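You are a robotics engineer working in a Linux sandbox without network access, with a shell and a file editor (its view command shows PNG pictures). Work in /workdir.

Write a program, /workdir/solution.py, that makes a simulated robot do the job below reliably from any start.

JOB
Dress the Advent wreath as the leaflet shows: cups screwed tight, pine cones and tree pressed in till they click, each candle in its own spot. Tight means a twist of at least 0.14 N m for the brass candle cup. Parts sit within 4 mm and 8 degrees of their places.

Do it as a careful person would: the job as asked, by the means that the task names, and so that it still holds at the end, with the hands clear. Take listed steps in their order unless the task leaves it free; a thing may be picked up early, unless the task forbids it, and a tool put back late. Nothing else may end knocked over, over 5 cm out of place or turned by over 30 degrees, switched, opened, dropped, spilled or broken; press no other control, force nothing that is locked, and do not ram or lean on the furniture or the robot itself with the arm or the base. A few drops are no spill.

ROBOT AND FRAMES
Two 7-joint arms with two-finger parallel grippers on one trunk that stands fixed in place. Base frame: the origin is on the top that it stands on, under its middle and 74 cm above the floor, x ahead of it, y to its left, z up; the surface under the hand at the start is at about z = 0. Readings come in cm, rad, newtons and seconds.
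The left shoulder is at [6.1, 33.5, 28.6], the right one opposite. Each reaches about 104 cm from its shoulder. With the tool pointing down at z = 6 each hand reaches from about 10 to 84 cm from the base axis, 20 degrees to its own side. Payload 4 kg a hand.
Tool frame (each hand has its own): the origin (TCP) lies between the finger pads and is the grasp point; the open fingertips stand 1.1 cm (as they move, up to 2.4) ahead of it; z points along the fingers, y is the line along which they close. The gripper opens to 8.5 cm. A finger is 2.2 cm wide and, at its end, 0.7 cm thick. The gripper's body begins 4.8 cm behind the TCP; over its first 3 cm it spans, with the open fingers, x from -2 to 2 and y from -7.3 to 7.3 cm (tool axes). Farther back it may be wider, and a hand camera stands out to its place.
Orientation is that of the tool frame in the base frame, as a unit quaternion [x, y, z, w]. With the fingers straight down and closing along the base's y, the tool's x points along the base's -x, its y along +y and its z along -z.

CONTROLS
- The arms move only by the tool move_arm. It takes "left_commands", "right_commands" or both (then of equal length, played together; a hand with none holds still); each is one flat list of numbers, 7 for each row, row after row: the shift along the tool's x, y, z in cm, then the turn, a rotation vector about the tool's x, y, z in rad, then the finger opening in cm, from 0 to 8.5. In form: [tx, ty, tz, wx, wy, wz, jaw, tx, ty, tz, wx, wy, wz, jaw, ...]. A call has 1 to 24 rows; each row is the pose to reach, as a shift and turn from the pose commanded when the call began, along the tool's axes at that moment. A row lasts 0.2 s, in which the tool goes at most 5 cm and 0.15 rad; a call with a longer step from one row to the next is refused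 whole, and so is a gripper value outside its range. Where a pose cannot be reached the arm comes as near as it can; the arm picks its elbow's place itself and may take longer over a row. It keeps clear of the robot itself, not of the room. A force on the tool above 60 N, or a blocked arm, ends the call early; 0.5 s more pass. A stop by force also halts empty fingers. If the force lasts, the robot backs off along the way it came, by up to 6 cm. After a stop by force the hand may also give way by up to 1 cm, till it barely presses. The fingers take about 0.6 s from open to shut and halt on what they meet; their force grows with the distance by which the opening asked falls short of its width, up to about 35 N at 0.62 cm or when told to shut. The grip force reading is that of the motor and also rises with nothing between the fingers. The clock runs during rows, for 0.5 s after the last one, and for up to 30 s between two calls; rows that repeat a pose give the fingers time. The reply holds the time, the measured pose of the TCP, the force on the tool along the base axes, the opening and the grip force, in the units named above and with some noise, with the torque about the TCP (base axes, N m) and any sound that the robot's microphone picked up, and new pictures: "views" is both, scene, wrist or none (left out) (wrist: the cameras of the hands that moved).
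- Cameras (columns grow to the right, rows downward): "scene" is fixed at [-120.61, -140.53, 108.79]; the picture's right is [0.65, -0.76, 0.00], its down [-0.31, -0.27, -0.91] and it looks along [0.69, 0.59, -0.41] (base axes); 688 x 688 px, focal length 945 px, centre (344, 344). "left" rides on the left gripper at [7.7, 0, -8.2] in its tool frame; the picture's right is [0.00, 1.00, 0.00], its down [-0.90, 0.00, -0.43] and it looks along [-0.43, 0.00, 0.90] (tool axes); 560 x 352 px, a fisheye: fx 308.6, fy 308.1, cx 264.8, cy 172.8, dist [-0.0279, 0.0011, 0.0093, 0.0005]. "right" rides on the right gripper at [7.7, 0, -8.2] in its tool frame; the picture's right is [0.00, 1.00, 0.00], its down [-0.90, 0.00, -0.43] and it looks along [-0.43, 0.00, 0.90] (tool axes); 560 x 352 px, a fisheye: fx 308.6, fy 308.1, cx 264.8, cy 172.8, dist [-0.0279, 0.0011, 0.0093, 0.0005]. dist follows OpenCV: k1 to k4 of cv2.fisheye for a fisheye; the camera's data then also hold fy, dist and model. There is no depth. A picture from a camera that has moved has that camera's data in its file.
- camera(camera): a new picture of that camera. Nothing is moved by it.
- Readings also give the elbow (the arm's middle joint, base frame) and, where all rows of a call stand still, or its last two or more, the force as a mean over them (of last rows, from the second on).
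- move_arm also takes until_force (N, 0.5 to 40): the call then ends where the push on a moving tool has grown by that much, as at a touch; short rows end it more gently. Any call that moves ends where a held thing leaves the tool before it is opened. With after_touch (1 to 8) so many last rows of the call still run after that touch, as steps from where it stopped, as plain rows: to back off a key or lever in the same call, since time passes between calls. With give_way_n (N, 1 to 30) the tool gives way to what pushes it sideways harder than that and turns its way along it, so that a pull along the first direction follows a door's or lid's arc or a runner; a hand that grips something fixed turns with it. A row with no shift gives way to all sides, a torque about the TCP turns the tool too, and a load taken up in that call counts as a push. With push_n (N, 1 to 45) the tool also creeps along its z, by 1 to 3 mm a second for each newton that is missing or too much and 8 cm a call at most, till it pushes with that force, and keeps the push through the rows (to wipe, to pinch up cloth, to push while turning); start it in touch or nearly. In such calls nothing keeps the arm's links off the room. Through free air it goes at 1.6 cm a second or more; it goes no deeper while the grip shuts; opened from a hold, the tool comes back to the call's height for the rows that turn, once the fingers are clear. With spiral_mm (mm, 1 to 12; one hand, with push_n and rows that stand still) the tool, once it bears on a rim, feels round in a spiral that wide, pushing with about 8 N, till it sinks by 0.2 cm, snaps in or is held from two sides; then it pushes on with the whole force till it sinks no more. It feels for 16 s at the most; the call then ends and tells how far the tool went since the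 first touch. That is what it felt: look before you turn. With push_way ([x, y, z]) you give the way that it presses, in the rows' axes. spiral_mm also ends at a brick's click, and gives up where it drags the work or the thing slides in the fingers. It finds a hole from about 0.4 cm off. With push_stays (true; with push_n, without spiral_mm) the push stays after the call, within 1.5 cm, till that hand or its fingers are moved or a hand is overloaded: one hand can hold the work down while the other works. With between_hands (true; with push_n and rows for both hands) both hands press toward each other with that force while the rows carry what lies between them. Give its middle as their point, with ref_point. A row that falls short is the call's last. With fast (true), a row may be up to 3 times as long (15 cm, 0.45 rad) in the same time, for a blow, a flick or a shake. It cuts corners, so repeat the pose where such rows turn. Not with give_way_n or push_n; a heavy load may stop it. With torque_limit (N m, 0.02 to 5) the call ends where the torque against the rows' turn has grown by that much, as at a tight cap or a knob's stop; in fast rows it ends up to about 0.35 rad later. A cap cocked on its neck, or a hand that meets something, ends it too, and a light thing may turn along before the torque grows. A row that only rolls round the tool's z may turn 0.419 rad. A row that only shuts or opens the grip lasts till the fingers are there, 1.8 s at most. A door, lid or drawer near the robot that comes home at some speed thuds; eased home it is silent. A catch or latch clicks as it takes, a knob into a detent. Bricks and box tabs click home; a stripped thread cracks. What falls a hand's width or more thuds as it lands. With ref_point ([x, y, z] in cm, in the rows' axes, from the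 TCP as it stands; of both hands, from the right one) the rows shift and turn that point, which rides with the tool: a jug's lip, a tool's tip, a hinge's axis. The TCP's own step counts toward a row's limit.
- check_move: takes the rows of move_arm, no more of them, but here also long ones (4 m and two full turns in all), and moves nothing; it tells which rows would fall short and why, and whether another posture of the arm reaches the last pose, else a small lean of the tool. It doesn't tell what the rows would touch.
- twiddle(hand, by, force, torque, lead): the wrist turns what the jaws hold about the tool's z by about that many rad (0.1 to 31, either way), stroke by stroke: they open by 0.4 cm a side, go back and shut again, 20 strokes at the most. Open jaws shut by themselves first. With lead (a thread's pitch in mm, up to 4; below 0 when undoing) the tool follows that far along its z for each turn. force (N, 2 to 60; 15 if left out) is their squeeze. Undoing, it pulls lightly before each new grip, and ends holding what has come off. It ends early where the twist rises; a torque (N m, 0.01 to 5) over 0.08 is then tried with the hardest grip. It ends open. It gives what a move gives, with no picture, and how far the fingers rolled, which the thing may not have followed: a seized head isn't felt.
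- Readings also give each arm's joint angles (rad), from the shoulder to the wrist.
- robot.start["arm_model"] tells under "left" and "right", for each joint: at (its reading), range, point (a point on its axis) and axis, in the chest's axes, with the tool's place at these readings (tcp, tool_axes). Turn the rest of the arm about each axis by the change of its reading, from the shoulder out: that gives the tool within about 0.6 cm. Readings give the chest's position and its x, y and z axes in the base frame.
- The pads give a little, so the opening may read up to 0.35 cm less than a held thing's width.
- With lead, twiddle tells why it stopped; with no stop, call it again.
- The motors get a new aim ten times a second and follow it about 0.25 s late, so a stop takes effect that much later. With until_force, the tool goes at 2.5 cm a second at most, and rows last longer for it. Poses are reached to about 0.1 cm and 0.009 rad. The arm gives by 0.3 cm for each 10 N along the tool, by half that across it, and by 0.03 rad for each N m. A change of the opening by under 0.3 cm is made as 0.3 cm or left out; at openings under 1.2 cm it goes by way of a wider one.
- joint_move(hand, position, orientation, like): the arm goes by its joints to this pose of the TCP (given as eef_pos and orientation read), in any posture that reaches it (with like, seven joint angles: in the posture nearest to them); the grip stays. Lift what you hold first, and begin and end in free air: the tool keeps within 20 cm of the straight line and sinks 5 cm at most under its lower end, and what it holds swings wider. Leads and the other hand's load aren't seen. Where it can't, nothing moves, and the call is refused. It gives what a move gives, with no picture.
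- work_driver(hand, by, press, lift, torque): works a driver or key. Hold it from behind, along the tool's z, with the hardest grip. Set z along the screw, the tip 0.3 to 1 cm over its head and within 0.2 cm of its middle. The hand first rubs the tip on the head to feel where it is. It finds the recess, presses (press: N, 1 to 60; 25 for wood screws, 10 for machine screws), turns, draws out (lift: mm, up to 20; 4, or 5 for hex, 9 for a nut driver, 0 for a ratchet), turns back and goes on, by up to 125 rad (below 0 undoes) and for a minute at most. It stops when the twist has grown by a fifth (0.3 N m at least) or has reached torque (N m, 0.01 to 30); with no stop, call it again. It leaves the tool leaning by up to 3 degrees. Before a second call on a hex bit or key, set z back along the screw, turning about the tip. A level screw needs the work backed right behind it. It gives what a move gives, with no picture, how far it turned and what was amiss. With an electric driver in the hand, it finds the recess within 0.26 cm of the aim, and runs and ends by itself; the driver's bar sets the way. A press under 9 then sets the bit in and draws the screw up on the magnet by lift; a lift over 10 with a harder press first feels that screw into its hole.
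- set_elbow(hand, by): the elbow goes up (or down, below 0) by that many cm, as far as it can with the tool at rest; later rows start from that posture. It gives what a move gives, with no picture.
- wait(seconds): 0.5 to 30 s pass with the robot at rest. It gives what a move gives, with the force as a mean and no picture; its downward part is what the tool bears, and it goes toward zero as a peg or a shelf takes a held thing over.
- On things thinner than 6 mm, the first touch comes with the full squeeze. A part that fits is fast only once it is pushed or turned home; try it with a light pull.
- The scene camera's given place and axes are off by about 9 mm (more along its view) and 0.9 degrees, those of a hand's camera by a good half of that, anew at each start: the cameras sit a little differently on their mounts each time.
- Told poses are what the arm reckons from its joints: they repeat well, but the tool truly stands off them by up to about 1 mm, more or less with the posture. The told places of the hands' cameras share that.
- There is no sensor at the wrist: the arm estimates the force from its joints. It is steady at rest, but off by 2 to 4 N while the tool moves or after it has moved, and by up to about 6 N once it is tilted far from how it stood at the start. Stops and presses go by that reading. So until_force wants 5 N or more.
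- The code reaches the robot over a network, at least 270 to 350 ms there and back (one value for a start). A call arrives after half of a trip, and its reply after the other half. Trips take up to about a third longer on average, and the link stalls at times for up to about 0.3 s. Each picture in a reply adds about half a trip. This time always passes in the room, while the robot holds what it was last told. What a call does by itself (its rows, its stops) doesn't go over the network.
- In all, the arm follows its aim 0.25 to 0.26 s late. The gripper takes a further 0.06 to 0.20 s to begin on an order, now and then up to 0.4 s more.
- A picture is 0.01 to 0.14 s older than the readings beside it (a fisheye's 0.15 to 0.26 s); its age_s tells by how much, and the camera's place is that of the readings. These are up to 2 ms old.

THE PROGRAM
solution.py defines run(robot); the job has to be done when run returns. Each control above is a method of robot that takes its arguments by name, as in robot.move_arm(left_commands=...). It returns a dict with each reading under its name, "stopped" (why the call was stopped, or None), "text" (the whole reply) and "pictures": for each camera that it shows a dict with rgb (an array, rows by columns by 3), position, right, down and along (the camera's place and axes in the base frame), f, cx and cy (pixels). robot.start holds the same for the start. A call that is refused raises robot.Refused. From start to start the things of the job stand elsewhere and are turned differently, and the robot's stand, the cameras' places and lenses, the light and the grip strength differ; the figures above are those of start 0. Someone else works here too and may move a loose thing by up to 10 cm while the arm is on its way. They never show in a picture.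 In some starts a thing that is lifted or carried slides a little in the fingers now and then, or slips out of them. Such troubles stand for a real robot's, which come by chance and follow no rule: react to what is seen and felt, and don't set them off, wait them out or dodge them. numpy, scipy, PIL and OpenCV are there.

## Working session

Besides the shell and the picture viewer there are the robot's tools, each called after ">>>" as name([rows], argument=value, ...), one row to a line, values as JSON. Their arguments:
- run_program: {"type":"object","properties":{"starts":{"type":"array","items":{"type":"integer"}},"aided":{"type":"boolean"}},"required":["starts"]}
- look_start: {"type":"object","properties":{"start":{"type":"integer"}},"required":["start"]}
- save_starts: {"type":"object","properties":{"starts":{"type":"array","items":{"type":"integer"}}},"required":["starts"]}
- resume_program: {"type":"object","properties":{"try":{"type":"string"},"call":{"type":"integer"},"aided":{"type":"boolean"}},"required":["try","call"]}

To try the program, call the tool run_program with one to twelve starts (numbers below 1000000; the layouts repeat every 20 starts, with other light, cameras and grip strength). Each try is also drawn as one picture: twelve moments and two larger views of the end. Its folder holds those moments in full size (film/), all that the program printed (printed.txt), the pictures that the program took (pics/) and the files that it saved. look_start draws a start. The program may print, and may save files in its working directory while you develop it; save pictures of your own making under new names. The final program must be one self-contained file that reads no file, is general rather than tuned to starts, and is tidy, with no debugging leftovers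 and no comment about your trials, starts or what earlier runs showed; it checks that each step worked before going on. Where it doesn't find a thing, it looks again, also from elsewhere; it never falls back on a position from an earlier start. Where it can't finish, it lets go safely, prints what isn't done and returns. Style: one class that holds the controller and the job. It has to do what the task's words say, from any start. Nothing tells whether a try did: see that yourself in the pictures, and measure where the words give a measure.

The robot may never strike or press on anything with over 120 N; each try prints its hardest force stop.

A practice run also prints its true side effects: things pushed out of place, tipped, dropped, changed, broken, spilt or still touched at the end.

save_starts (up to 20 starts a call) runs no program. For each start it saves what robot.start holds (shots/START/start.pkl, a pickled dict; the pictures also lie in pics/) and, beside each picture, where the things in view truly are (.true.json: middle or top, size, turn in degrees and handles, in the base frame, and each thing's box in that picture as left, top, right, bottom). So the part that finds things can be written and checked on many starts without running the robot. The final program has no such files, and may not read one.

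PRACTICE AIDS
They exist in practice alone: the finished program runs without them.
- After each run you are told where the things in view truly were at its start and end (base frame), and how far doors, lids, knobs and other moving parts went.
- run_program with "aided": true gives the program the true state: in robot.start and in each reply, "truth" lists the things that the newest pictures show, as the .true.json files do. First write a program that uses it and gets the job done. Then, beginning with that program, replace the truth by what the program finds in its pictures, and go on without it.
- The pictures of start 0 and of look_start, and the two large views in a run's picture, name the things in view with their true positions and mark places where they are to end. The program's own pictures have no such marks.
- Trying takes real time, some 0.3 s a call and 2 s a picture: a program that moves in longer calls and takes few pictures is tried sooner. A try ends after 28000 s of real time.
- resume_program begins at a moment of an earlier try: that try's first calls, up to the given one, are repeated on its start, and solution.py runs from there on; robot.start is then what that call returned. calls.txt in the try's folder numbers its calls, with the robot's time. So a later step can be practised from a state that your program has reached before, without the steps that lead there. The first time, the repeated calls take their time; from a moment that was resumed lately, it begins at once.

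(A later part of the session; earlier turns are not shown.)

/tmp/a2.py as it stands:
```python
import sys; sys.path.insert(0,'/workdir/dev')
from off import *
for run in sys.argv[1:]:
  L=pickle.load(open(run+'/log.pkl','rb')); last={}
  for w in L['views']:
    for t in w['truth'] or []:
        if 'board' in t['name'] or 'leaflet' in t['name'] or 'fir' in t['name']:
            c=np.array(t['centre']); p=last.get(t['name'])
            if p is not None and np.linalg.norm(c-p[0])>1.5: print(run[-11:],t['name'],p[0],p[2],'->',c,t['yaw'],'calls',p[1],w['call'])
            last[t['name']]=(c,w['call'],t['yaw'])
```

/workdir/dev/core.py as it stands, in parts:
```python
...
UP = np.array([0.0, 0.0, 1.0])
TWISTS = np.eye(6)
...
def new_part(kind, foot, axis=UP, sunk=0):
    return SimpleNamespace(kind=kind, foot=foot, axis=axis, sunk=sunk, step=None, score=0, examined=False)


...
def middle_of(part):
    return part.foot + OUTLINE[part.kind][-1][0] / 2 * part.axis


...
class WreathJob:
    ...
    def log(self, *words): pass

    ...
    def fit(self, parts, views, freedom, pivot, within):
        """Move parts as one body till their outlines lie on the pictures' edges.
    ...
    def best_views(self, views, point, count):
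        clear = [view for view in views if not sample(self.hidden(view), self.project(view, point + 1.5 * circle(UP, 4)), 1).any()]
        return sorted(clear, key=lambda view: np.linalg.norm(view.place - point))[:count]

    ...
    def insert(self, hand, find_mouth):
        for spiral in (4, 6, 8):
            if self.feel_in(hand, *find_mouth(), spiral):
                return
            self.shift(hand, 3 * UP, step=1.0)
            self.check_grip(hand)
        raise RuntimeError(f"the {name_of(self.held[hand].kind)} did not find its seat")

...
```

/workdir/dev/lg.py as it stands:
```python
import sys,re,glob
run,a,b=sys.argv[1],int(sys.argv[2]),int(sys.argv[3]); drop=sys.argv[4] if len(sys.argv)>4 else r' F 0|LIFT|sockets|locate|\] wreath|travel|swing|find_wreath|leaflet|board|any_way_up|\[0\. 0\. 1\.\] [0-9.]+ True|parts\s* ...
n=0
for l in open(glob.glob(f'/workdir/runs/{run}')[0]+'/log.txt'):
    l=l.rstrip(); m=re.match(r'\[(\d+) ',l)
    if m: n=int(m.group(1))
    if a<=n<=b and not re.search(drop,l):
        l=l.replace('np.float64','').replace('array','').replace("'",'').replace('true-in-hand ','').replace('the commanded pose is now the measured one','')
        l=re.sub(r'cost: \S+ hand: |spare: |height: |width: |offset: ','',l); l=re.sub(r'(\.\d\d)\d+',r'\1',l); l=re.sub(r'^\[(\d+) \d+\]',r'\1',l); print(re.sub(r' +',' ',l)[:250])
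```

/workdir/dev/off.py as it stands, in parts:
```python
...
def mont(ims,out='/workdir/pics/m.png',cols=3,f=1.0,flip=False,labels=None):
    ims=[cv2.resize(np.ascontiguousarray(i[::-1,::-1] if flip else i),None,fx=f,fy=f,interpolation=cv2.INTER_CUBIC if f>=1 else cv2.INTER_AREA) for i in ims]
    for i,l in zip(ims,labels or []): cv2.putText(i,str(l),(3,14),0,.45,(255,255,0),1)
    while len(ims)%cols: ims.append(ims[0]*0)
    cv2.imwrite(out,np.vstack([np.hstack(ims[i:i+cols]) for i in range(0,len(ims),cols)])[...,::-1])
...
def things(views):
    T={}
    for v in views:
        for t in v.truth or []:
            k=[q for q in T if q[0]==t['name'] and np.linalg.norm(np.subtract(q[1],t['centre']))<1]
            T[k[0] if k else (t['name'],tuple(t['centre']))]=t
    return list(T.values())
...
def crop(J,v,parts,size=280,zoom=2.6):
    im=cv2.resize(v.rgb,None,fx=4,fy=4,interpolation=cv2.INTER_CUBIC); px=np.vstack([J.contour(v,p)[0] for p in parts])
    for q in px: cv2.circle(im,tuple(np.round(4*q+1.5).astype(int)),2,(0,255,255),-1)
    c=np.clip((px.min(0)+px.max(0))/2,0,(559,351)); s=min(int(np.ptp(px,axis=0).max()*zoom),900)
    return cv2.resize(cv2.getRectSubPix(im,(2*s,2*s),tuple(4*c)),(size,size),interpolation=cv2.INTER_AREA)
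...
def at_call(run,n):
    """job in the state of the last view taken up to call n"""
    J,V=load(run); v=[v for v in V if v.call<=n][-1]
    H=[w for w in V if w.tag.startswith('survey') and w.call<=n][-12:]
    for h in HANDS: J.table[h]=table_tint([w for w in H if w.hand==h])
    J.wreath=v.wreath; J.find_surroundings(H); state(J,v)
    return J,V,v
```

>>> run_program(starts=[406,407,408,409,410,413,415,418,419,424,431,437], aided=true)

```text
start 406: the program ran to its end; ended at 1326 s after 580 calls; force stops 0; side effects: none; picture: runs/030_start406/film.png
truly, at the start (base frame, cm): fir wreath middle [32.8, 5.3, 2.6], turned -90.0 degrees; cream advent candle middle [24.1, 31.2, 6.2], turned -84.0 degrees; green advent candle middle [23.4, 38.7, 5.5], turned -84.0 degrees; pink advent candle middle [32.1, 32.0, 4.7], turned -84.0 degrees; red advent candle middle [31.3, 39.5, 4.0], turned -84.0 degrees; brass candle cup middle [24.3, -17.4, 3.5], turned -105.0 degrees; brass candle cup middle [22.4, -24.6, 3.5], turned -105.0 degrees; brass candle cup middle [32.0, -19.5, 3.5], turned -105.0 degrees; brass candle cup middle [30.1, -26.7, 3.5], turned -105.0 degrees; pine cone middle [40.3, -21.7, 3.2], turned -105.0 degrees; pine cone middle [38.3, -28.9, 3.2], turned -105.0 degrees; pine cone middle [36.4, -36.2, 3.2], turned -105.0 degrees; pine cone middle [28.2, -34.0, 3.2], turned -105.0 degrees; white wooden tree middle [40.1, 36.8, 5.9], turned -84.0 degrees; second wreath parts board middle [31.3, -28.1, 1.3], turned -105.0 degrees; wreath leaflet middle [61.1, 37.7, 13.3], turned -89.0 degrees
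truly, at the end (base frame, cm): fir wreath middle [32.7, 5.2, 2.6], turned -90.0 degrees; cream advent candle middle [38.3, 0.1, 11.0], turned -115.0 degrees; green advent candle middle [38.3, 10.3, 10.3], turned -159.0 degrees; pink advent candle middle [28.1, 10.2, 9.5], turned -114.0 degrees; red advent candle middle [28.1, 0.1, 8.8], turned 171.0 degrees; brass candle cup middle [28.1, 0.1, 5.3], turned -102.0 degrees; brass candle cup middle [28.1, 10.3, 5.3], turned -58.0 degrees; brass candle cup middle [38.3, 0.1, 5.3], turned -104.0 degrees; brass candle cup middle [38.3, 10.3, 5.3], turned -56.0 degrees; pine cone middle [33.2, -2.0, 3.8], turned -105.0 degrees; pine cone middle [40.4, 5.2, 3.8], turned -90.0 degrees; pine cone middle [33.2, 12.4, 3.8], turned -45.0 degrees; pine cone middle [26.0, 5.2, 3.8], turned 105.0 degrees; white wooden tree middle [33.2, 5.2, 6.5], turned -129.0 degrees; first wreath parts board middle [32.7, 40.6, 0.9], turned -84.0 degrees; second wreath parts board middle [31.2, -28.0, 1.3], turned -105.0 degrees
The wreath is dressed.
END 580

start 407: the program ran to its end; ended at 1348 s after 556 calls; force stops 0; side effects: none; picture: runs/030_start407/film.png
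truly, at the start (base frame, cm): fir wreath middle [33.8, 6.3, 2.6], turned -89.0 degrees; cream advent candle middle [26.2, 30.7, 6.2], turned -71.0 degrees; green advent candle middle [23.7, 37.8, 5.5], turned -71.0 degrees; pink advent candle middle [33.7, 33.3, 4.7], turned -71.0 degrees; red advent candle middle [31.3, 40.4, 4.0], turned -71.0 degrees; brass candle cup middle [22.4, -20.3, 3.5], turned -80.0 degrees; brass candle cup middle [23.6, -27.7, 3.5], turned -80.0 degrees; brass candle cup middle [30.2, -19.0, 3.5], turned -80.0 degrees; brass candle cup middle [31.5, -26.4, 3.5], turned -80.0 degrees; pine cone middle [38.6, -17.5, 3.2], turned -80.0 degrees; pine cone middle [39.9, -24.9, 3.2], turned -80.0 degrees; pine cone middle [41.1, -32.3, 3.2], turned -80.0 degrees; pine cone middle [32.8, -33.8, 3.2], turned -80.0 degrees; white wooden tree middle [40.5, 39.8, 5.9], turned -71.0 degrees; second wreath parts board middle [33.2, -27.1, 1.3], turned -80.0 degrees; wreath leaflet middle [61.5, 32.5, 13.3], turned -90.0 degrees
truly, at the end (base frame, cm): fir wreath middle [33.6, 6.4, 2.6], turned -88.0 degrees; cream advent candle middle [39.4, 1.4, 11.0], turned -101.0 degrees; green advent candle middle [39.0, 11.6, 10.3], turned -146.0 degrees; pink advent candle middle [28.9, 11.3, 9.5], turned -131.0 degrees; red advent candle middle [29.2, 1.1, 8.8], turned 169.0 degrees; brass candle cup middle [39.4, 1.4, 5.3], turned -34.0 degrees; brass candle cup middle [39.1, 11.6, 5.3], turned -32.0 degrees; brass candle cup middle [29.2, 1.1, 5.3], turned -79.0 degrees; brass candle cup middle [28.9, 11.3, 5.3], turned -31.0 degrees; pine cone middle [34.4, -0.8, 3.8], turned -123.0 degrees; pine cone middle [41.3, 6.6, 3.8], turned -124.0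 degrees; pine cone middle [26.9, 6.1, 3.8], turned -47.0 degrees; pine cone middle [33.9, 13.6, 3.8], turned -2.0 degrees; white wooden tree middle [34.1, 6.4, 6.5], turned -117.0 degrees; first wreath parts board middle [32.4, 41.8, 0.9], turned -71.0 degrees; second wreath parts board middle [33.0, -27.1, 1.3], turned -80.0 degrees
The wreath is dressed.
END 556

start 408: the program ran to its end; ended at 1333 s after 584 calls; force stops 0; side effects: none; picture: runs/030_start408/film.png
truly, at the start (base frame, cm): fir wreath middle [31.8, 6.9, 2.6], turned -87.0 degrees; cream advent candle middle [23.3, 29.8, 6.2], turned -93.0 degrees; green advent candle middle [23.6, 37.3, 5.5], turned -93.0 degrees; pink advent candle middle [31.3, 29.4, 4.7], turned -93.0 degrees; red advent candle middle [31.6, 36.9, 4.0], turned -93.0 degrees; brass candle cup middle [23.0, -15.5, 3.5], turned -88.0 degrees; brass candle cup middle [23.2, -22.9, 3.5], turned -88.0 degrees; brass candle cup middle [31.0, -15.2, 3.5], turned -88.0 degrees; brass candle cup middle [31.2, -22.7, 3.5], turned -88.0 degrees; pine cone middle [39.5, -15.0, 3.2], turned -88.0 degrees; pine cone middle [39.7, -22.5, 3.2], turned -88.0 degrees; pine cone middle [39.9, -29.9, 3.2], turned -88.0 degrees; pine cone middle [31.4, -30.2, 3.2], turned -88.0 degrees; white wooden tree middle [40.0, 33.0, 5.9], turned -93.0 degrees; wreath leaflet middle [61.1, 30.5, 13.3], turned -91.0 degrees; second wreath parts board middle [32.7, -23.7, 1.3], turned -88.0 degrees
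truly, at the end (base frame, cm): fir wreath middle [31.9, 6.9, 2.6], turned -87.0 degrees; cream advent candle middle [37.7, 2.2, 11.0], turned -123.0 degrees; green advent candle middle [37.2, 12.3, 10.3], turned -171.0 degrees; pink advent candle middle [27.0, 11.7, 9.5], turned -122.0 degrees; red advent candle middle [27.5, 1.6, 8.8], turned 162.0 degrees; brass candle cup middle [37.7, 2.2, 5.3], turned -41.0 degrees; brass candle cup middle [37.2, 12.3, 5.3], turned -42.0 degrees; brass candle cup middle [27.6, 1.6, 5.3], turned -86.0 degrees; brass candle cup middle [27.0, 11.7, 5.3], turned -70.0 degrees; pine cone middle [32.8, -0.2, 3.8], turned -131.0 degrees; pine cone middle [39.5, 7.4, 3.8], turned -116.0 degrees; pine cone middle [32.0, 14.1, 3.8], turned -69.0 degrees; pine cone middle [25.2, 6.5, 3.8], turned -161.0 degrees; white wooden tree middle [32.4, 6.9, 6.5], turned -138.0 degrees; first wreath parts board middle [33.2, 37.8, 0.9], turned -93.0 degrees; second wreath parts board middle [32.8, -23.3, 1.3], turned -88.0 degrees
The wreath is dressed.
END 584

start 409: the program ran to its end; ended at 1487 s after 646 calls; force stops 0; side effects: none; picture: runs/030_start409/film.png
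truly, at the start (base frame, cm): fir wreath middle [34.4, 6.6, 2.6], turned -88.0 degrees; cream advent candle middle [26.5, 29.6, 6.2], turned -90.0 degrees; green advent candle middle [26.4, 37.1, 5.5], turned -90.0 degrees; pink advent candle middle [34.5, 29.7, 4.7], turned -90.0 degrees; red advent candle middle [34.4, 37.2, 4.0], turned -90.0 degrees; brass candle cup middle [23.9, -19.0, 3.5], turned -87.0 degrees; brass candle cup middle [24.3, -26.5, 3.5], turned -87.0 degrees; brass candle cup middle [31.9, -18.6, 3.5], turned -87.0 degrees; brass candle cup middle [32.3, -26.1, 3.5], turned -87.0 degrees; pine cone middle [40.4, -18.2, 3.2], turned -87.0 degrees; pine cone middle [40.8, -25.7, 3.2], turned -87.0 degrees; pine cone middle [41.1, -33.2, 3.2], turned -87.0 degrees; pine cone middle [32.6, -33.6, 3.2], turned -87.0 degrees; white wooden tree middle [43.0, 33.8, 5.9], turned -90.0 degrees; wreath leaflet middle [61.5, 32.5, 13.3], turned -90.0 degrees; second wreath parts board middle [33.8, -27.1, 1.3], turned -87.0 degrees
truly, at the end (base frame, cm): fir wreath middle [34.3, 6.5, 2.6], turned -89.0 degrees; cream advent candle middle [40.0, 1.5, 11.0], turned -120.0 degrees; green advent candle middle [39.8, 11.7, 10.3], turned -179.0 degrees; pink advent candle middle [29.7, 11.5, 9.5], turned -120.0 degrees; red advent candle middle [29.8, 1.3, 8.8], turned 165.0 degrees; brass candle cup middle [40.0, 1.5, 5.3], turned -39.0 degrees; brass candle cup middle [39.8, 11.7, 5.3], turned -42.0 degrees; brass candle cup middle [29.8, 1.3, 5.3], turned -88.0 degrees; brass candle cup middle [29.6, 11.5, 5.3], turned -88.0 degrees; pine cone middle [34.9, -0.7, 3.8], turned -147.0 degrees; pine cone middle [42.0, 6.6, 3.8], turned -117.0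 degrees; pine cone middle [34.7, 13.7, 3.8], turned -10.0 degrees; pine cone middle [27.6, 6.3, 3.8], turned 2.0 degrees; white wooden tree middle [34.8, 6.5, 6.5], turned -135.0 degrees; first wreath parts board middle [35.9, 38.2, 0.9], turned -90.0 degrees; second wreath parts board middle [33.8, -27.1, 1.3], turned -87.0 degrees
[191 544] LOST cup
Looking again: a part slipped out of the right hand
The wreath is dressed.
END 646

start 410: the program ran to its end; ended at 1323 s after 578 calls; force stops 0; side effects: none; picture: runs/030_start410/film.png
truly, at the start (base frame, cm): fir wreath middle [34.0, 6.7, 2.6], turned -88.0 degrees; cream advent candle middle [24.6, 29.6, 6.2], turned -88.0 degrees; green advent candle middle [24.3, 37.1, 5.5], turned -88.0 degrees; pink advent candle middle [32.6, 29.9, 4.7], turned -88.0 degrees; red advent candle middle [32.3, 37.4, 4.0], turned -88.0 degrees; brass candle cup middle [26.4, -20.2, 3.5], turned -90.0 degrees; brass candle cup middle [26.4, -27.7, 3.5], turned -90.0 degrees; brass candle cup middle [34.4, -20.2, 3.5], turned -90.0 degrees; brass candle cup middle [34.4, -27.7, 3.5], turned -90.0 degrees; pine cone middle [42.9, -20.2, 3.2], turned -90.0 degrees; pine cone middle [42.9, -27.7, 3.2], turned -90.0 degrees; pine cone middle [42.9, -35.2, 3.2], turned -90.0 degrees; pine cone middle [34.4, -35.2, 3.2], turned -90.0 degrees; white wooden tree middle [41.0, 34.2, 5.9], turned -88.0 degrees; wreath leaflet middle [61.5, 32.5, 13.3], turned -90.0 degrees; second wreath parts board middle [35.9, -28.7, 1.3], turned -90.0 degrees
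truly, at the end (base frame, cm): fir wreath middle [34.1, 6.9, 2.6], turned -88.0 degrees; cream advent candle middle [39.9, 2.1, 11.0], turned -118.0 degrees; green advent candle middle [39.5, 12.2, 10.3], turned -159.0 degrees; pink advent candle middle [29.3, 11.8, 9.5], turned -118.0 degrees; red advent candle middle [29.7, 1.6, 8.8], turned 169.0 degrees; brass candle cup middle [39.9, 2.1, 5.3], turned -132.0 degrees; brass candle cup middle [39.5, 12.2, 5.3], turned -44.0 degrees; brass candle cup middle [29.7, 1.7, 5.3], turned -72.0 degrees; brass candle cup middle [29.3, 11.8, 5.3], turned -44.0 degrees; pine cone middle [34.9, -0.2, 3.8], turned -135.0 degrees; pine cone middle [41.8, 7.2, 3.8], turned -120.0 degrees; pine cone middle [34.3, 14.1, 3.8], turned -16.0 degrees; pine cone middle [27.4, 6.7, 3.8], turned 0.0 degrees; white wooden tree middle [34.6, 7.0, 6.5], turned -132.0 degrees; first wreath parts board middle [33.8, 38.4, 0.9], turned -88.0 degrees; second wreath parts board middle [35.9, -28.7, 1.3], turned -90.0 degrees
The wreath is dressed.
END 578

start 413: the program ran to its end; ended at 1324 s after 571 calls; force stops 0; side effects: none; picture: runs/030_start413/film.png
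truly, at the start (base frame, cm): fir wreath middle [33.2, 6.3, 2.6], turned -90.0 degrees; cream advent candle middle [24.1, 31.6, 6.2], turned -93.0 degrees; green advent candle middle [24.4, 39.1, 5.5], turned -93.0 degrees; pink advent candle middle [32.0, 31.2, 4.7], turned -93.0 degrees; red advent candle middle [32.4, 38.7, 4.0], turned -93.0 degrees; brass candle cup middle [27.2, -19.6, 3.5], turned -95.0 degrees; brass candle cup middle [26.5, -27.1, 3.5], turned -95.0 degrees; brass candle cup middle [35.1, -20.3, 3.5], turned -95.0 degrees; brass candle cup middle [34.4, -27.8, 3.5], turned -95.0 degrees; pine cone middle [43.6, -21.1, 3.2], turned -95.0 degrees; pine cone middle [42.9, -28.6, 3.2], turned -95.0 degrees; pine cone middle [42.2, -36.1, 3.2], turned -95.0 degrees; pine cone middle [33.7, -35.3, 3.2], turned -95.0 degrees; white wooden tree middle [40.7, 34.7, 5.9], turned -93.0 degrees; second wreath parts board middle [35.8, -28.9, 1.3], turned -95.0 degrees; wreath leaflet middle [60.9, 33.5, 13.3], turned -89.0 degrees
truly, at the end (base frame, cm): fir wreath middle [33.1, 6.3, 2.6], turned -90.0 degrees; cream advent candle middle [38.6, 1.2, 11.0], turned -123.0 degrees; green advent candle middle [38.6, 11.4, 10.3], turned 177.0 degrees; pink advent candle middle [28.5, 11.4, 9.5], turned -123.0 degrees; red advent candle middle [28.5, 1.2, 8.8], turned 162.0 degrees; brass candle cup middle [38.6, 1.3, 5.3], turned -139.0 degrees; brass candle cup middle [38.6, 11.4, 5.3], turned -49.0 degrees; brass candle cup middle [28.5, 1.3, 5.3], turned -80.0 degrees; brass candle cup middle [28.4, 11.4, 5.3], turned -48.0 degrees; pine cone middle [33.6, -0.8, 3.8], turned -81.0 degrees; pine cone middle [40.7, 6.4, 3.8], turned -81.0 degrees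; pine cone middle [33.5, 13.6, 3.8], turned -36.0 degrees; pine cone middle [26.3, 6.3, 3.8], turned -21.0 degrees; white wooden tree middle [33.5, 6.4, 6.5], turned -138.0 degrees; first wreath parts board middle [34.0, 39.6, 0.9], turned -93.0 degrees; second wreath parts board middle [35.8, -28.9, 1.3], turned -95.0 degrees
The wreath is dressed.
END 571

start 415: the program ran to its end; ended at 1379 s after 598 calls; force stops 0; side effects: none; picture: runs/030_start415/film.png
truly, at the start (base frame, cm): fir wreath middle [35.0, 6.5, 2.6], turned -90.0 degrees; cream advent candle middle [26.1, 30.7, 6.2], turned -82.0 degrees; green advent candle middle [25.0, 38.1, 5.5], turned -82.0 degrees; pink advent candle middle [34.0, 31.9, 4.7], turned -82.0 degrees; red advent candle middle [32.9, 39.3, 4.0], turned -82.0 degrees; brass candle cup middle [22.0, -17.8, 3.5], turned -96.0 degrees; brass candle cup middle [21.2, -25.2, 3.5], turned -96.0 degrees; brass candle cup middle [29.9, -18.6, 3.5], turned -96.0 degrees; brass candle cup middle [29.1, -26.1, 3.5], turned -96.0 degrees; pine cone middle [38.4, -19.5, 3.2], turned -96.0 degrees; pine cone middle [37.6, -27.0, 3.2], turned -96.0 degrees; pine cone middle [36.8, -34.4, 3.2], turned -96.0 degrees; pine cone middle [28.4, -33.5, 3.2], turned -96.0 degrees; white wooden tree middle [41.8, 37.1, 5.9], turned -82.0 degrees; second wreath parts board middle [30.5, -27.2, 1.3], turned -96.0 degrees; wreath leaflet middle [62.4, 34.2, 13.3], turned -90.0 degrees
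truly, at the end (base frame, cm): fir wreath middle [35.0, 6.4, 2.6], turned -90.0 degrees; cream advent candle middle [40.6, 1.3, 11.0], turned -111.0 degrees; green advent candle middle [40.6, 11.5, 10.3], turned -171.0 degrees; pink advent candle middle [30.5, 11.6, 9.5], turned -111.0 degrees; red advent candle middle [30.4, 1.4, 8.8], turned 174.0 degrees; brass candle cup middle [40.6, 1.3, 5.3], turned -46.0 degrees; brass candle cup middle [40.6, 11.5, 5.3], turned -66.0 degrees; brass candle cup middle [30.4, 1.4, 5.3], turned -78.0 degrees; brass candle cup middle [30.5, 11.6, 5.3], turned -49.0 degrees; pine cone middle [35.5, -0.8, 3.8], turned -101.0 degrees; pine cone middle [42.7, 6.4, 3.8], turned -82.0 degrees; pine cone middle [35.6, 13.6, 3.8], turned 20.0 degrees; pine cone middle [28.3, 6.5, 3.8], turned 113.0 degrees; white wooden tree middle [35.5, 6.4, 6.5], turned -126.0 degrees; first wreath parts board middle [34.2, 40.5, 0.9], turned -82.0 degrees; second wreath parts board middle [30.5, -27.3, 1.3], turned -96.0 degrees
The wreath is dressed.
END 598

start 418: the program ran to its end; ended at 1353 s after 568 calls; force stops 0; side effects: none; picture: runs/030_start418/film.png
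truly, at the start (base frame, cm): fir wreath middle [31.6, 7.0, 2.6], turned -93.0 degrees; cream advent candle middle [24.0, 28.5, 6.2], turned -90.0 degrees; green advent candle middle [24.0, 36.0, 5.5], turned -90.0 degrees; pink advent candle middle [32.0, 28.5, 4.7], turned -90.0 degrees; red advent candle middle [32.0, 36.0, 4.0], turned -90.0 degrees; brass candle cup middle [22.5, -23.9, 3.5], turned -68.0 degrees; brass candle cup middle [25.2, -30.8, 3.5], turned -68.0 degrees; brass candle cup middle [29.9, -20.9, 3.5], turned -68.0 degrees; brass candle cup middle [32.7, -27.9, 3.5], turned -68.0 degrees; pine cone middle [37.8, -17.8, 3.2], turned -68.0 degrees; pine cone middle [40.6, -24.7, 3.2], turned -68.0 degrees; pine cone middle [43.3, -31.7, 3.2], turned -68.0 degrees; pine cone middle [35.4, -34.8, 3.2], turned -68.0 degrees; white wooden tree middle [40.5, 32.5, 5.9], turned -90.0 degrees; second wreath parts board middle [34.4, -28.2, 1.3], turned -68.0 degrees; wreath leaflet middle [60.4, 29.8, 13.3], turned -90.0 degrees
truly, at the end (base frame, cm): fir wreath middle [31.6, 7.0, 2.6], turned -93.0 degrees; cream advent candle middle [37.0, 1.7, 11.0], turned -123.0 degrees; green advent candle middle [37.4, 11.8, 10.3], turned -165.0 degrees; pink advent candle middle [27.2, 12.3, 9.5], turned -120.0 degrees; red advent candle middle [26.8, 2.1, 8.8], turned 165.0 degrees; brass candle cup middle [36.9, 1.7, 5.3], turned -84.0 degrees; brass candle cup middle [37.4, 11.8, 5.3], turned -27.0 degrees; brass candle cup middle [26.8, 2.1, 5.3], turned -23.0 degrees; brass candle cup middle [27.2, 12.3, 5.3], turned 7.0 degrees; pine cone middle [31.7, -0.2, 3.8], turned -133.0 degrees; pine cone middle [39.3, 6.7, 3.8], turned 5.0 degrees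; pine cone middle [24.9, 7.3, 3.8], turned -57.0 degrees; pine cone middle [32.4, 14.2, 3.8], turned 4.0 degrees; white wooden tree middle [32.1, 7.0, 6.5], turned -135.0 degrees; first wreath parts board middle [33.5, 37.0, 0.9], turned -90.0 degrees; second wreath parts board middle [34.4, -28.2, 1.3], turned -68.0 degrees
The wreath is dressed.
END 568

start 419: the program ran to its end; ended at 1394 s after 607 calls; force stops 0; side effects: none; picture: runs/030_start419/film.png
truly, at the start (base frame, cm): fir wreath middle [34.1, 6.9, 2.6], turned -93.0 degrees; cream advent candle middle [23.9, 31.8, 6.2], turned -93.0 degrees; green advent candle middle [24.3, 39.3, 5.5], turned -93.0 degrees; pink advent candle middle [31.9, 31.4, 4.7], turned -93.0 degrees; red advent candle middle [48.8, 33.8, 3.8], turned -147.0 degrees; brass candle cup middle [19.6, -17.2, 3.5], turned -88.0 degrees; brass candle cup middle [19.8, -24.6, 3.5], turned -88.0 degrees; brass candle cup middle [27.6, -16.9, 3.5], turned -88.0 degrees; brass candle cup middle [27.8, -24.4, 3.5], turned -88.0 degrees; pine cone middle [36.1, -16.7, 3.2], turned -88.0 degrees; pine cone middle [36.3, -24.2, 3.2], turned -88.0 degrees; pine cone middle [36.6, -31.7, 3.2], turned -88.0 degrees; pine cone middle [28.1, -31.9, 3.2], turned -88.0 degrees; white wooden tree middle [40.6, 34.9, 5.9], turned -93.0 degrees; wreath leaflet middle [61.5, 32.5, 13.3], turned -90.0 degrees; second wreath parts board middle [29.4, -25.4, 1.3], turned -88.0 degrees
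truly, at the end (base frame, cm): fir wreath middle [33.9, 7.0, 2.6], turned -95.0 degrees; cream advent candle middle [39.0, 1.4, 11.0], turned -123.0 degrees; green advent candle middle [39.9, 11.5, 10.3], turned 178.0 degrees; pink advent candle middle [29.8, 12.4, 9.5], turned -123.0 degrees; red advent candle middle [28.9, 2.3, 8.8], turned -146.0 degrees; brass candle cup middle [39.0, 1.4, 5.3], turned -42.0 degrees; brass candle cup middle [39.9, 11.5, 5.3], turned -43.0 degrees; brass candle cup middle [28.8, 2.3, 5.3], turned -87.0 degrees; brass candle cup middle [29.7, 12.4, 5.3], turned -72.0 degrees; pine cone middle [33.7, -0.3, 3.8], turned -134.0 degrees; pine cone middle [41.5, 6.3, 3.8], turned -134.0 degrees; pine cone middle [27.2, 7.6, 3.8], turned -72.0 degrees; pine cone middle [35.0, 14.1, 3.8], turned -28.0 degrees; white wooden tree middle [34.3, 6.9, 6.5], turned -140.0 degrees; first wreath parts board middle [33.8, 39.8, 0.9], turned -93.0 degrees; second wreath parts board middle [29.4, -25.4, 1.3], turned -88.0 degrees
The wreath is dressed.
END 607

start 424: the program ran to its end; ended at 1492 s after 640 calls; force stops 0; side effects: none; picture: runs/030_start424/film.png
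truly, at the start (base frame, cm): fir wreath middle [34.8, 7.5, 2.6], turned -91.0 degrees; cream advent candle middle [23.5, 30.9, 6.2], turned -87.0 degrees; green advent candle middle [23.0, 38.4, 5.5], turned -87.0 degrees; pink advent candle middle [31.4, 31.4, 4.7], turned -87.0 degrees; red advent candle middle [31.0, 38.9, 4.0], turned -87.0 degrees; brass candle cup middle [20.6, -19.7, 3.5], turned -77.0 degrees; brass candle cup middle [22.3, -27.0, 3.5], turned -77.0 degrees; brass candle cup middle [28.4, -17.9, 3.5], turned -77.0 degrees; brass candle cup middle [30.0, -25.2, 3.5], turned -77.0 degrees; pine cone middle [36.6, -16.0, 3.2], turned -77.0 degrees; pine cone middle [38.3, -23.3, 3.2], turned -77.0 degrees; pine cone middle [40.0, -30.6, 3.2], turned -77.0 degrees; pine cone middle [31.7, -32.5, 3.2], turned -77.0 degrees; white wooden tree middle [50.6, 43.2, 3.8], turned -171.0 degrees; second wreath parts board middle [31.7, -25.9, 1.3], turned -77.0 degrees; wreath leaflet middle [61.1, 32.0, 13.3], turned -89.0 degrees
truly, at the end (base frame, cm): fir wreath middle [34.8, 7.6, 2.6], turned -91.0 degrees; cream advent candle middle [40.3, 2.4, 11.0], turned -117.0 degrees; green advent candle middle [40.4, 12.6, 10.3], turned -161.0 degrees; pink advent candle middle [30.2, 12.7, 9.5], turned -117.0 degrees; red advent candle middle [30.1, 2.5, 8.8], turned -177.0 degrees; brass candle cup middle [40.3, 2.4, 5.3], turned -32.0 degrees; brass candle cup middle [40.4, 12.6, 5.3], turned -30.0 degrees; brass candle cup middle [30.1, 2.5, 5.3], turned -74.0 degrees; brass candle cup middle [30.2, 12.7, 5.3], turned -31.0 degrees; pine cone middle [35.2, 0.4, 3.8], turned -137.0 degrees; pine cone middle [42.4, 7.5, 3.8], turned -122.0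 degrees; pine cone middle [28.0, 7.6, 3.8], turned -61.0 degrees; pine cone middle [35.3, 14.8, 3.8], turned -17.0 degrees; white wooden tree middle [35.2, 7.6, 6.5], turned -108.0 degrees; first wreath parts board middle [32.4, 40.0, 0.9], turned -87.0 degrees; second wreath parts board middle [31.6, -25.9, 1.3], turned -77.0 degrees
The wreath is dressed.
END 640

start 431: the program ran to its end; ended at 1474 s after 615 calls; force stops 0; side effects: none; picture: runs/030_start431/film.png
truly, at the start (base frame, cm): fir wreath middle [34.8, 6.4, 2.6], turned -92.0 degrees; cream advent candle middle [23.1, 27.8, 6.2], turned -86.0 degrees; green advent candle middle [22.6, 35.3, 5.5], turned -86.0 degrees; pink advent candle middle [31.1, 28.3, 4.7], turned -86.0 degrees; red advent candle middle [48.7, 26.6, 3.8], turned 4.0 degrees; brass candle cup middle [22.9, -17.7, 3.5], turned -91.0 degrees; brass candle cup middle [22.8, -25.2, 3.5], turned -91.0 degrees; brass candle cup middle [30.9, -17.9, 3.5], turned -91.0 degrees; brass candle cup middle [30.8, -25.4, 3.5], turned -91.0 degrees; pine cone middle [39.4, -18.0, 3.2], turned -91.0 degrees; pine cone middle [39.3, -25.5, 3.2], turned -91.0 degrees; pine cone middle [39.2, -33.0, 3.2], turned -91.0 degrees; pine cone middle [30.7, -32.9, 3.2], turned -91.0 degrees; white wooden tree middle [39.3, 32.9, 5.9], turned -86.0 degrees; second wreath parts board middle [32.3, -26.4, 1.3], turned -91.0 degrees; wreath leaflet middle [61.3, 30.8, 13.3], turned -89.0 degrees
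truly, at the end (base frame, cm): fir wreath middle [34.9, 6.4, 2.6], turned -92.0 degrees; cream advent candle middle [40.3, 1.1, 11.0], turned -116.0 degrees; green advent candle middle [40.6, 11.2, 10.3], turned -176.0 degrees; pink advent candle middle [30.4, 11.6, 9.5], turned -116.0 degrees; red advent candle middle [30.1, 1.4, 8.8], turned 4.0 degrees; brass candle cup middle [40.3, 1.1, 5.3], turned -44.0 degrees; brass candle cup middle [40.6, 11.3, 5.3], turned -60.0 degrees; brass candle cup middle [30.1, 1.4, 5.3], turned -72.0 degrees; brass candle cup middle [30.5, 11.6, 5.3], turned -43.0 degrees; pine cone middle [35.1, -0.9, 3.8], turned -151.0 degrees; pine cone middle [42.6, 6.1, 3.8], turned -136.0 degrees; pine cone middle [35.6, 13.5, 3.8], turned -75.0 degrees; pine cone middle [28.2, 6.6, 3.8], turned -76.0 degrees; white wooden tree middle [35.4, 6.3, 6.5], turned -131.0 degrees; first wreath parts board middle [32.0, 36.9, 0.9], turned -86.0 degrees; second wreath parts board middle [32.3, -26.4, 1.3], turned -91.0 degrees
The wreath is dressed.
END 615

start 437: the program ran to its end; ended at 1603 s after 686 calls; force stops 0; side effects: none; picture: runs/030_start437/film.png
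truly, at the start (base frame, cm): fir wreath middle [30.0, -3.5, 2.6], turned -90.0 degrees; cream advent candle middle [18.5, 19.2, 6.2], turned -90.0 degrees; green advent candle middle [18.6, 26.7, 5.5], turned -90.0 degrees; pink advent candle middle [26.5, 19.1, 4.7], turned -90.0 degrees; red advent candle middle [26.6, 26.6, 4.0], turned -90.0 degrees; brass candle cup middle [18.6, -28.9, 3.5], turned -82.0 degrees; brass candle cup middle [19.7, -36.3, 3.5], turned -82.0 degrees; brass candle cup middle [26.5, -27.8, 3.5], turned -82.0 degrees; brass candle cup middle [27.6, -35.2, 3.5], turned -82.0 degrees; pine cone middle [35.0, -26.6, 3.2], turned -82.0 degrees; pine cone middle [36.0, -34.0, 3.2], turned -82.0 degrees; pine cone middle [37.0, -41.4, 3.2], turned -82.0 degrees; pine cone middle [28.6, -42.6, 3.2], turned -82.0 degrees; white wooden tree middle [46.3, 25.5, 3.9], turned 98.0 degrees; wreath leaflet middle [56.5, 22.5, 13.3], turned -90.0 degrees; second wreath parts board middle [29.2, -36.0, 1.3], turned -82.0 degrees
truly, at the end (base frame, cm): fir wreath middle [30.1, -3.5, 2.6], turned -90.0 degrees; cream advent candle middle [35.6, -8.5, 11.0], turned -135.0 degrees; green advent candle middle [35.7, 1.6, 10.3], turned -150.0 degrees; pink advent candle middle [25.5, 1.6, 9.5], turned -136.0 degrees; red advent candle middle [25.5, -8.6, 8.8], turned -93.0 degrees; brass candle cup middle [35.7, -8.5, 5.3], turned -93.0 degrees; brass candle cup middle [35.6, 1.6, 5.3], turned -20.0 degrees; brass candle cup middle [25.5, -8.6, 5.3], turned -94.0 degrees; brass candle cup middle [25.5, 1.6, 5.3], turned -36.0 degrees; pine cone middle [30.6, -10.7, 3.8], turned -141.0 degrees; pine cone middle [37.8, -3.4, 3.8], turned 8.0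 degrees; pine cone middle [23.4, -3.5, 3.8], turned -6.0 degrees; pine cone middle [30.5, 3.7, 3.8], turned 41.0 degrees; white wooden tree middle [30.6, -3.5, 6.5], turned 161.0 degrees; second wreath parts board middle [29.2, -36.0, 1.3], turned -82.0 degrees; first wreath parts board middle [28.1, 27.6, 0.9], turned -90.0 degrees
The wreath is dressed.
END 686
```

```bash
cd /workdir; cat > dev/stats.py <<'E'
import re,glob,sys,numpy as np,collections
np.set_printoptions(precision=2,suppress=True,linewidth=200)
D=collections.defaultdict(list)
num=lambda s:[float(x) for x in re.findall(r'-?\d+\.?\d*(?:e-?\d+)?',s)]
for f in sorted(sum((glob.glob(f'/workdir/runs/{a}*/log.txt') for a in sys.argv[1:]),[])):
    r=f.split('/')[-2]; touches=0; insurvey=False
    for l in open(f):
        m=re.match(r'\[(\d+) \d+\] +(\S+) (.*)',l)
        if not m: continue
        n,k,rest=m.groups(); at=f'{r[9:]}/{n}'; w=rest.split()
        if k=='find_wreath': insurvey=True; D['find_wreath'].append((num(rest)[-1],at))
        if k=='STEP': touches=0; insurvey=False
        if k=='locate': D['locate'].append((float(w[1]),at+w[0]))
        if k=='held': D['held'].append((float(w[1]),at+w[0]))
        if k=='home':
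            t='homeS' if insurvey else 'home'; v=num(rest); D[t].append((v[0],at+w[0])); D[t+' dz'].append((-abs(v[3]),at+w[0])); D[t+' lean'].append((-np.hypot(v[4],v[5]),at+w[0]))
        if k=='examined': D['examined'].append((num(rest)[-1],at+w[0]))
        if k=='board' or k=='leaflet': D[k].append((num(rest)[3],at))
        if k=='LIFT' and float(w[2]): D['load'].append((-(float(w[3])-max(float(w[4]),-.5)),at+w[0]))
        if k=='travel': D['travel'].append((num(rest)[-1],at))
        if k=='touch': touches+=1; D['touches'].append((-touches,at))
        if k=='twiddle' and 'rose' in rest: D['rolled'].append((float(w[0]),at))
        if k=='wreath' and w[0]=='unseen': D['unseen'].append((0,at))
        if k=='view' and 'feel_in' in rest: D['inhand'].append((-np.hypot(*num(rest.split('err')[1])[:2]),at))
for k,v in D.items():
    v.sort(); print(k,len(v),'med',round(v[len(v)//2][0],2),*[f'{a:.2f}@{b}' for a,b in v[:4]])
E
python3 dev/stats.py 029 030;  python3 dev/lg.py 030_start409 183 260 | cut -c1-150; python3 /tmp/a2.py runs/030*
```

```text
travel 1359 med 1.8 1.77@303/627 1.79@304/313 1.80@300/109 1.80@300/126
find_wreath 41 med 0.74 0.66@300/42 0.68@413/43 0.71@424/636 0.71@437/42
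leaflet 41 med 0.82 0.76@305/91 0.80@303/92 0.80@302/92 0.80@303/473
board 82 med 0.85 0.81@419/93 0.82@437/93 0.82@303/92 0.82@317/231
locate 732 med 0.49 0.15@424/307tree 0.27@304/308tree 0.27@319/202cup 0.27@415/204cup
held 627 med 0.45 0.17@437/297tree 0.21@317/357tree 0.32@304/381cone 0.32@408/399cone
inhand 315 med -0.07 -0.31@431/513 -0.31@407/380 -0.30@407/210 -0.30@407/185
touches 315 med -1 -2.00@303/591 -2.00@317/401 -2.00@437/340 -1.00@300/120
rolled 96 med 18.57 18.38@305/170 18.38@305/208 18.38@312/225 18.39@312/263
load 210 med 0.1 -2.70@424/582cream -2.30@316/345cone -2.20@304/442cone -2.20@312/335cone
home 96 med 0.6 0.18@300/545cream 0.20@408/539cream 0.25@418/523cream 0.26@406/535cream
home dz 96 med -0.06 -0.31@424/595cream -0.29@406/535cream -0.29@431/570cream -0.27@408/539cream
home lean 96 med -0.0 -0.06@424/595cream -0.05@408/539cream -0.04@301/529cream -0.04@406/535cream
examined 54 med 0.47 0.25@319/475red 0.25@319/497red 0.25@319/673red 0.26@319/519red
homeS 48 med 0.63 0.36@424/636cream 0.37@419/603cream 0.44@413/567cream 0.45@431/611cream
homeS dz 48 med -0.06 -0.17@408/580pink -0.16@407/552cream -0.15@407/552pink -0.15@407/552red
homeS lean 48 med -0.01 -0.14@413/567red -0.13@424/636red -0.11@413/567pink -0.10@413/567green
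189 gripped 2.95 at [ 32.18 -26.1 5.93 0.26 0. ]
 STOP 191 move_arm stopped in row 1 (right hand): the held thing left the tool; 
191 LOST cup
191 TROUBLE a part slipped out of the right hand
236 STEP (cup, 315)
236 ways pick 2.7
236 plan cup [ 32.2 -26.09 1.8 ] [0. 0. 1.] {right, 2.6, 2.96, risk: 0.05, [-0.0, 0.0, 4.13, 1.05, 0.0], 1.8, merit: 2.69, goal: (([29.52, 11.4 , 3.6 
246 gripped 2.95 at [ 32.22 -26.11 5.93 1.05 0. ]
252 view 50 sight_seat:1295 err [ 0.01 -0.02 0.02] tilt 0 vs 0 gap 2.95
252 held cup 0.62 [-0.02 -0.03 0.02] [ 0.01 0. -1. ]
254 view 51 feel_in:1313 err [ 0.06 -0. -0.03] tilt 0 vs 0 gap 2.95
254 held cup 0.43 [-0.02 -0.01 -0.03] [ 0.01 0. -1. ]
256 touch [29.57 11.43 3.92] [29.52 11.4 4.5 ] [-1.1, -2.2, 0.5]
257 twiddle 16.06 None [29.56 11.45 7.89]
 STOP 258 twiddle the twist at the wrist rose to the torque asked for
258 twiddle 18.55 the twist at the wrist rose to the torque asked for [29.56 11.42 7.89]
260 STEP (cup, 225)
260 ways pick 1.7
260 plan cup [ 24.21 -26.5 1.8 ] [0. 0. 1.] {right, 2.6, 2.96, risk: 0.03, [0.46, 0.12, 4.37, 0.26, 0.26], 1.8, merit: 1.65, goal: (([39.7 , 11.64, 3.
```

```bash
cd /workdir && python3 dev/lg.py 030_start424 300 310 'F 0|swing|travel' | cut -c1-150; grep "home" runs/030_start413/log.txt; cat > /tmp/h1.py <<'E'
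import sys; sys.path.insert(0,'/workdir/dev')
from off import *
ims=[]
for run,kind in (('030_start413','red'),('030_start413','green'),('030_start424','red')):
    J,V,v=at_call(run,9999); H=V[-12:]
    print([(t['name'][:5],t['tilt']) for t in things(H) if 'advent' in t['name']])
    p=[p for p in J.parts if p.kind==kind][0]; views=J.best_views(H,middle_of(p),5)
    seen=new_part(p.kind,p.foot,UP,p.sunk); print(J.fit([seen],views,TWISTS[:5]*np.c_[[.1,.1,.3,.05,.05]],p.foot,.4))
    ims+=[crop(J,w,[seen],size=240,zoom=3.5) for w in views]
mont(ims,cols=5)
E
python3 /tmp/h1.py
```

```text
300 any_way_up tree [35.82 51.37 4.8 ] [ 0.52 -0.83 -0.19] 0.46 upright 0.12
300 examined tree [35.82 51.37 4.8 ] [ 0.52 -0.83 -0.19] 0.46
300 ways pick -1.8
300 plan tree [35.82 51.37 4.8 ] [ 0.52 -0.83 -0.19] {left, 8.5, 2.9, risk: 0.31, [5.14, -8.16, -0.3, -1.01, 0.79], 1.8, merit: -1.84, goal: (([35.16,
305 locate tree 0.46 [0.01 0. ]
307 locate tree 0.15 [0.04 0.03]
[436 1095] home red 0.62 [-0.01  0.   -0.15 -0.   -0.    0.  ]
[466 1140] home pink 0.67 [ 0.   -0.    0.03  0.    0.    0.  ]
[494 1189] home green 0.55 [-0.   -0.01  0.01  0.   -0.    0.  ]
[526 1241] home cream 0.27 [-0.02 -0.    0.23 -0.03 -0.03  0.  ]
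[567 1312] home red 0.73 [ 0.01 -0.12 -0.08  0.14  0.01  0.  ]
[567 1312] home pink 0.58 [ 0.05 -0.09 -0.05  0.11  0.02  0.  ]
[567 1312] home green 0.48 [ 0.06 -0.1  -0.09  0.1   0.02  0.  ]
[567 1312] home cream 0.44 [-0.01 -0.07 -0.02  0.1   0.01  0.  ]
[('cream', 0), ('green', 0), ('pink ', 0), ('red a', 0)]
(np.float64(0.765117083448174), array([-0.02, -0.01, -0.12,  0.01, -0.  ,  0.  ]))
[('cream', 0), ('green', 0), ('pink ', 0), ('red a', 0)]
(np.float64(0.6329352039914595), array([ 0.02, -0.01, -0.1 ,  0.  , -0.  ,  0.  ]))
[('cream', 0), ('green', 0), ('pink ', 0), ('red a', 0)]
(np.float64(0.7804087496045851), array([ 0.01, -0.01, -0.07,  0.01,  0.01,  0.  ]))
```

View /workdir/pics/m.png

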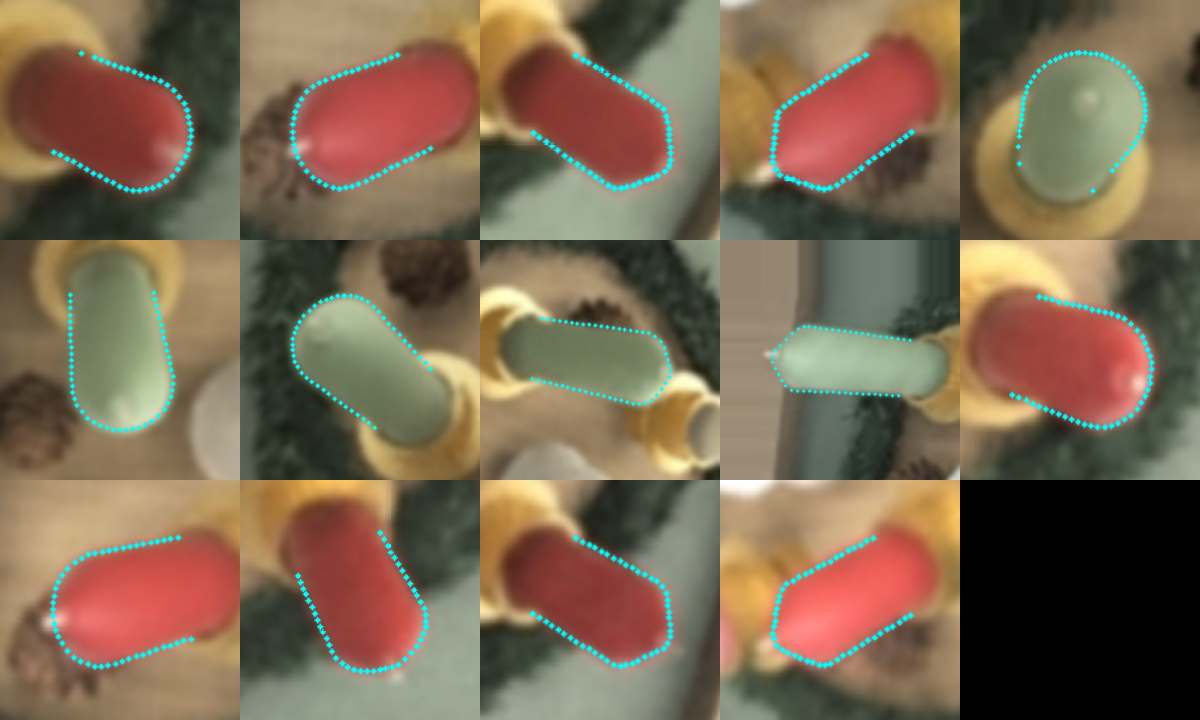

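```bash
cd /workdir && for f in runs/030_*/log.txt; do grep "wreath" $f | tail -3 | cut -d' ' -f3- | sed 's/holes//; s/\(\.[0-9][0-9]\)[0-9]*/\1/g' | tr -s ' ' | awk 'NR==1{printf "%s %s %s | ", $(NF-2),$(NF-1),$NF} NR>1{printf "%s | ",$0} END{print ""}'; done
```

```text
[33.2 5.14 3.14] | find_wreath [33.64 5.04 3.14] 0.71 | wreath 0 score 0.57 twist [-0.46 0.1 -0. ] [0. 0. 0.] [33.17 5.14 3.14] | 
[34.1 6.36 3.17] | find_wreath [34.27 6.26 3.15] 0.71 | wreath 0 score 0.56 twist [-0.23 0.08 0.02] [0. 0. 0.] [34.04 6.34 3.17] | 
6.99 3.2 ] | find_wreath [33. 6.98 3.21] 0.75 | wreath 0 score 0.53 twist [-0.48 -0.01 -0.02] [0. 0. 0.] [32.52 6.97 3.19] | 
[34.78 6.51 3.16] | find_wreath [35.02 6.45 3.15] 0.73 | wreath 0 score 0.61 twist [-0.27 0.06 0.01] [0. 0. 0.] [34.75 6.51 3.16] | 
[34.58 6.95 3.18] | find_wreath [35. 6.99 3.2 ] 0.75 | wreath 1 score 0.58 twist [-0.42 -0.02 -0.01] [-0.01 -0.78 0. ] [34.57 6.18 3.18] | 
[33.59 6.37 3.14] | find_wreath [34. 6.15 3.12] 0.74 | wreath 1 score 0.59 twist [-0.44 0.2 0.02] [-0.13 0.93 0.01] [33.43 7.29 3.15] | 
[35.52 6.42 3.14] | find_wreath [36. 6.28 3.13] 0.74 | wreath 0 score 0.56 twist [-0.45 0.12 0. ] [0. 0. 0.] [35.55 6.4 3.14] | 
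7.01 3.1 ] | find_wreath [32.36 6.95 3.09] 0.72 | wreath 0 score 0.58 twist [-0.3 0.03 0.01] [0. 0. 0.] [32.06 6.98 3.1 ] | 
[34.36 6.93 3.05] | find_wreath [34.96 6.84 3.02] 0.73 | wreath 1 score 0.54 twist [-0.64 0.09 0.03] [-0.27 -0.02 0.02] [34.05 6.91 3.07] | 
[35.16 7.58 3.13] | find_wreath [35.73 7.51 3.13] 0.70 | wreath 1 score 0.58 twist [-0.56 0.06 0. ] [-0.01 0.86 0. ] [35.16 8.43 3.13] | 
[35.34 6.35 3.11] | find_wreath [35.95 6.09 3.07] 0.73 | wreath 0 score 0.53 twist [-0.6 0.23 0.04] [0. 0. 0.] [35.35 6.32 3.11] | 
[30.55 -3.48 3.14] | find_wreath [31. -3.45 3.14] 0.73 | wreath 0 score 0.54 twist [-0.45 -0.02 0. ] [0. 0. 0.] [30.55 -3.47 3.14] | 
```

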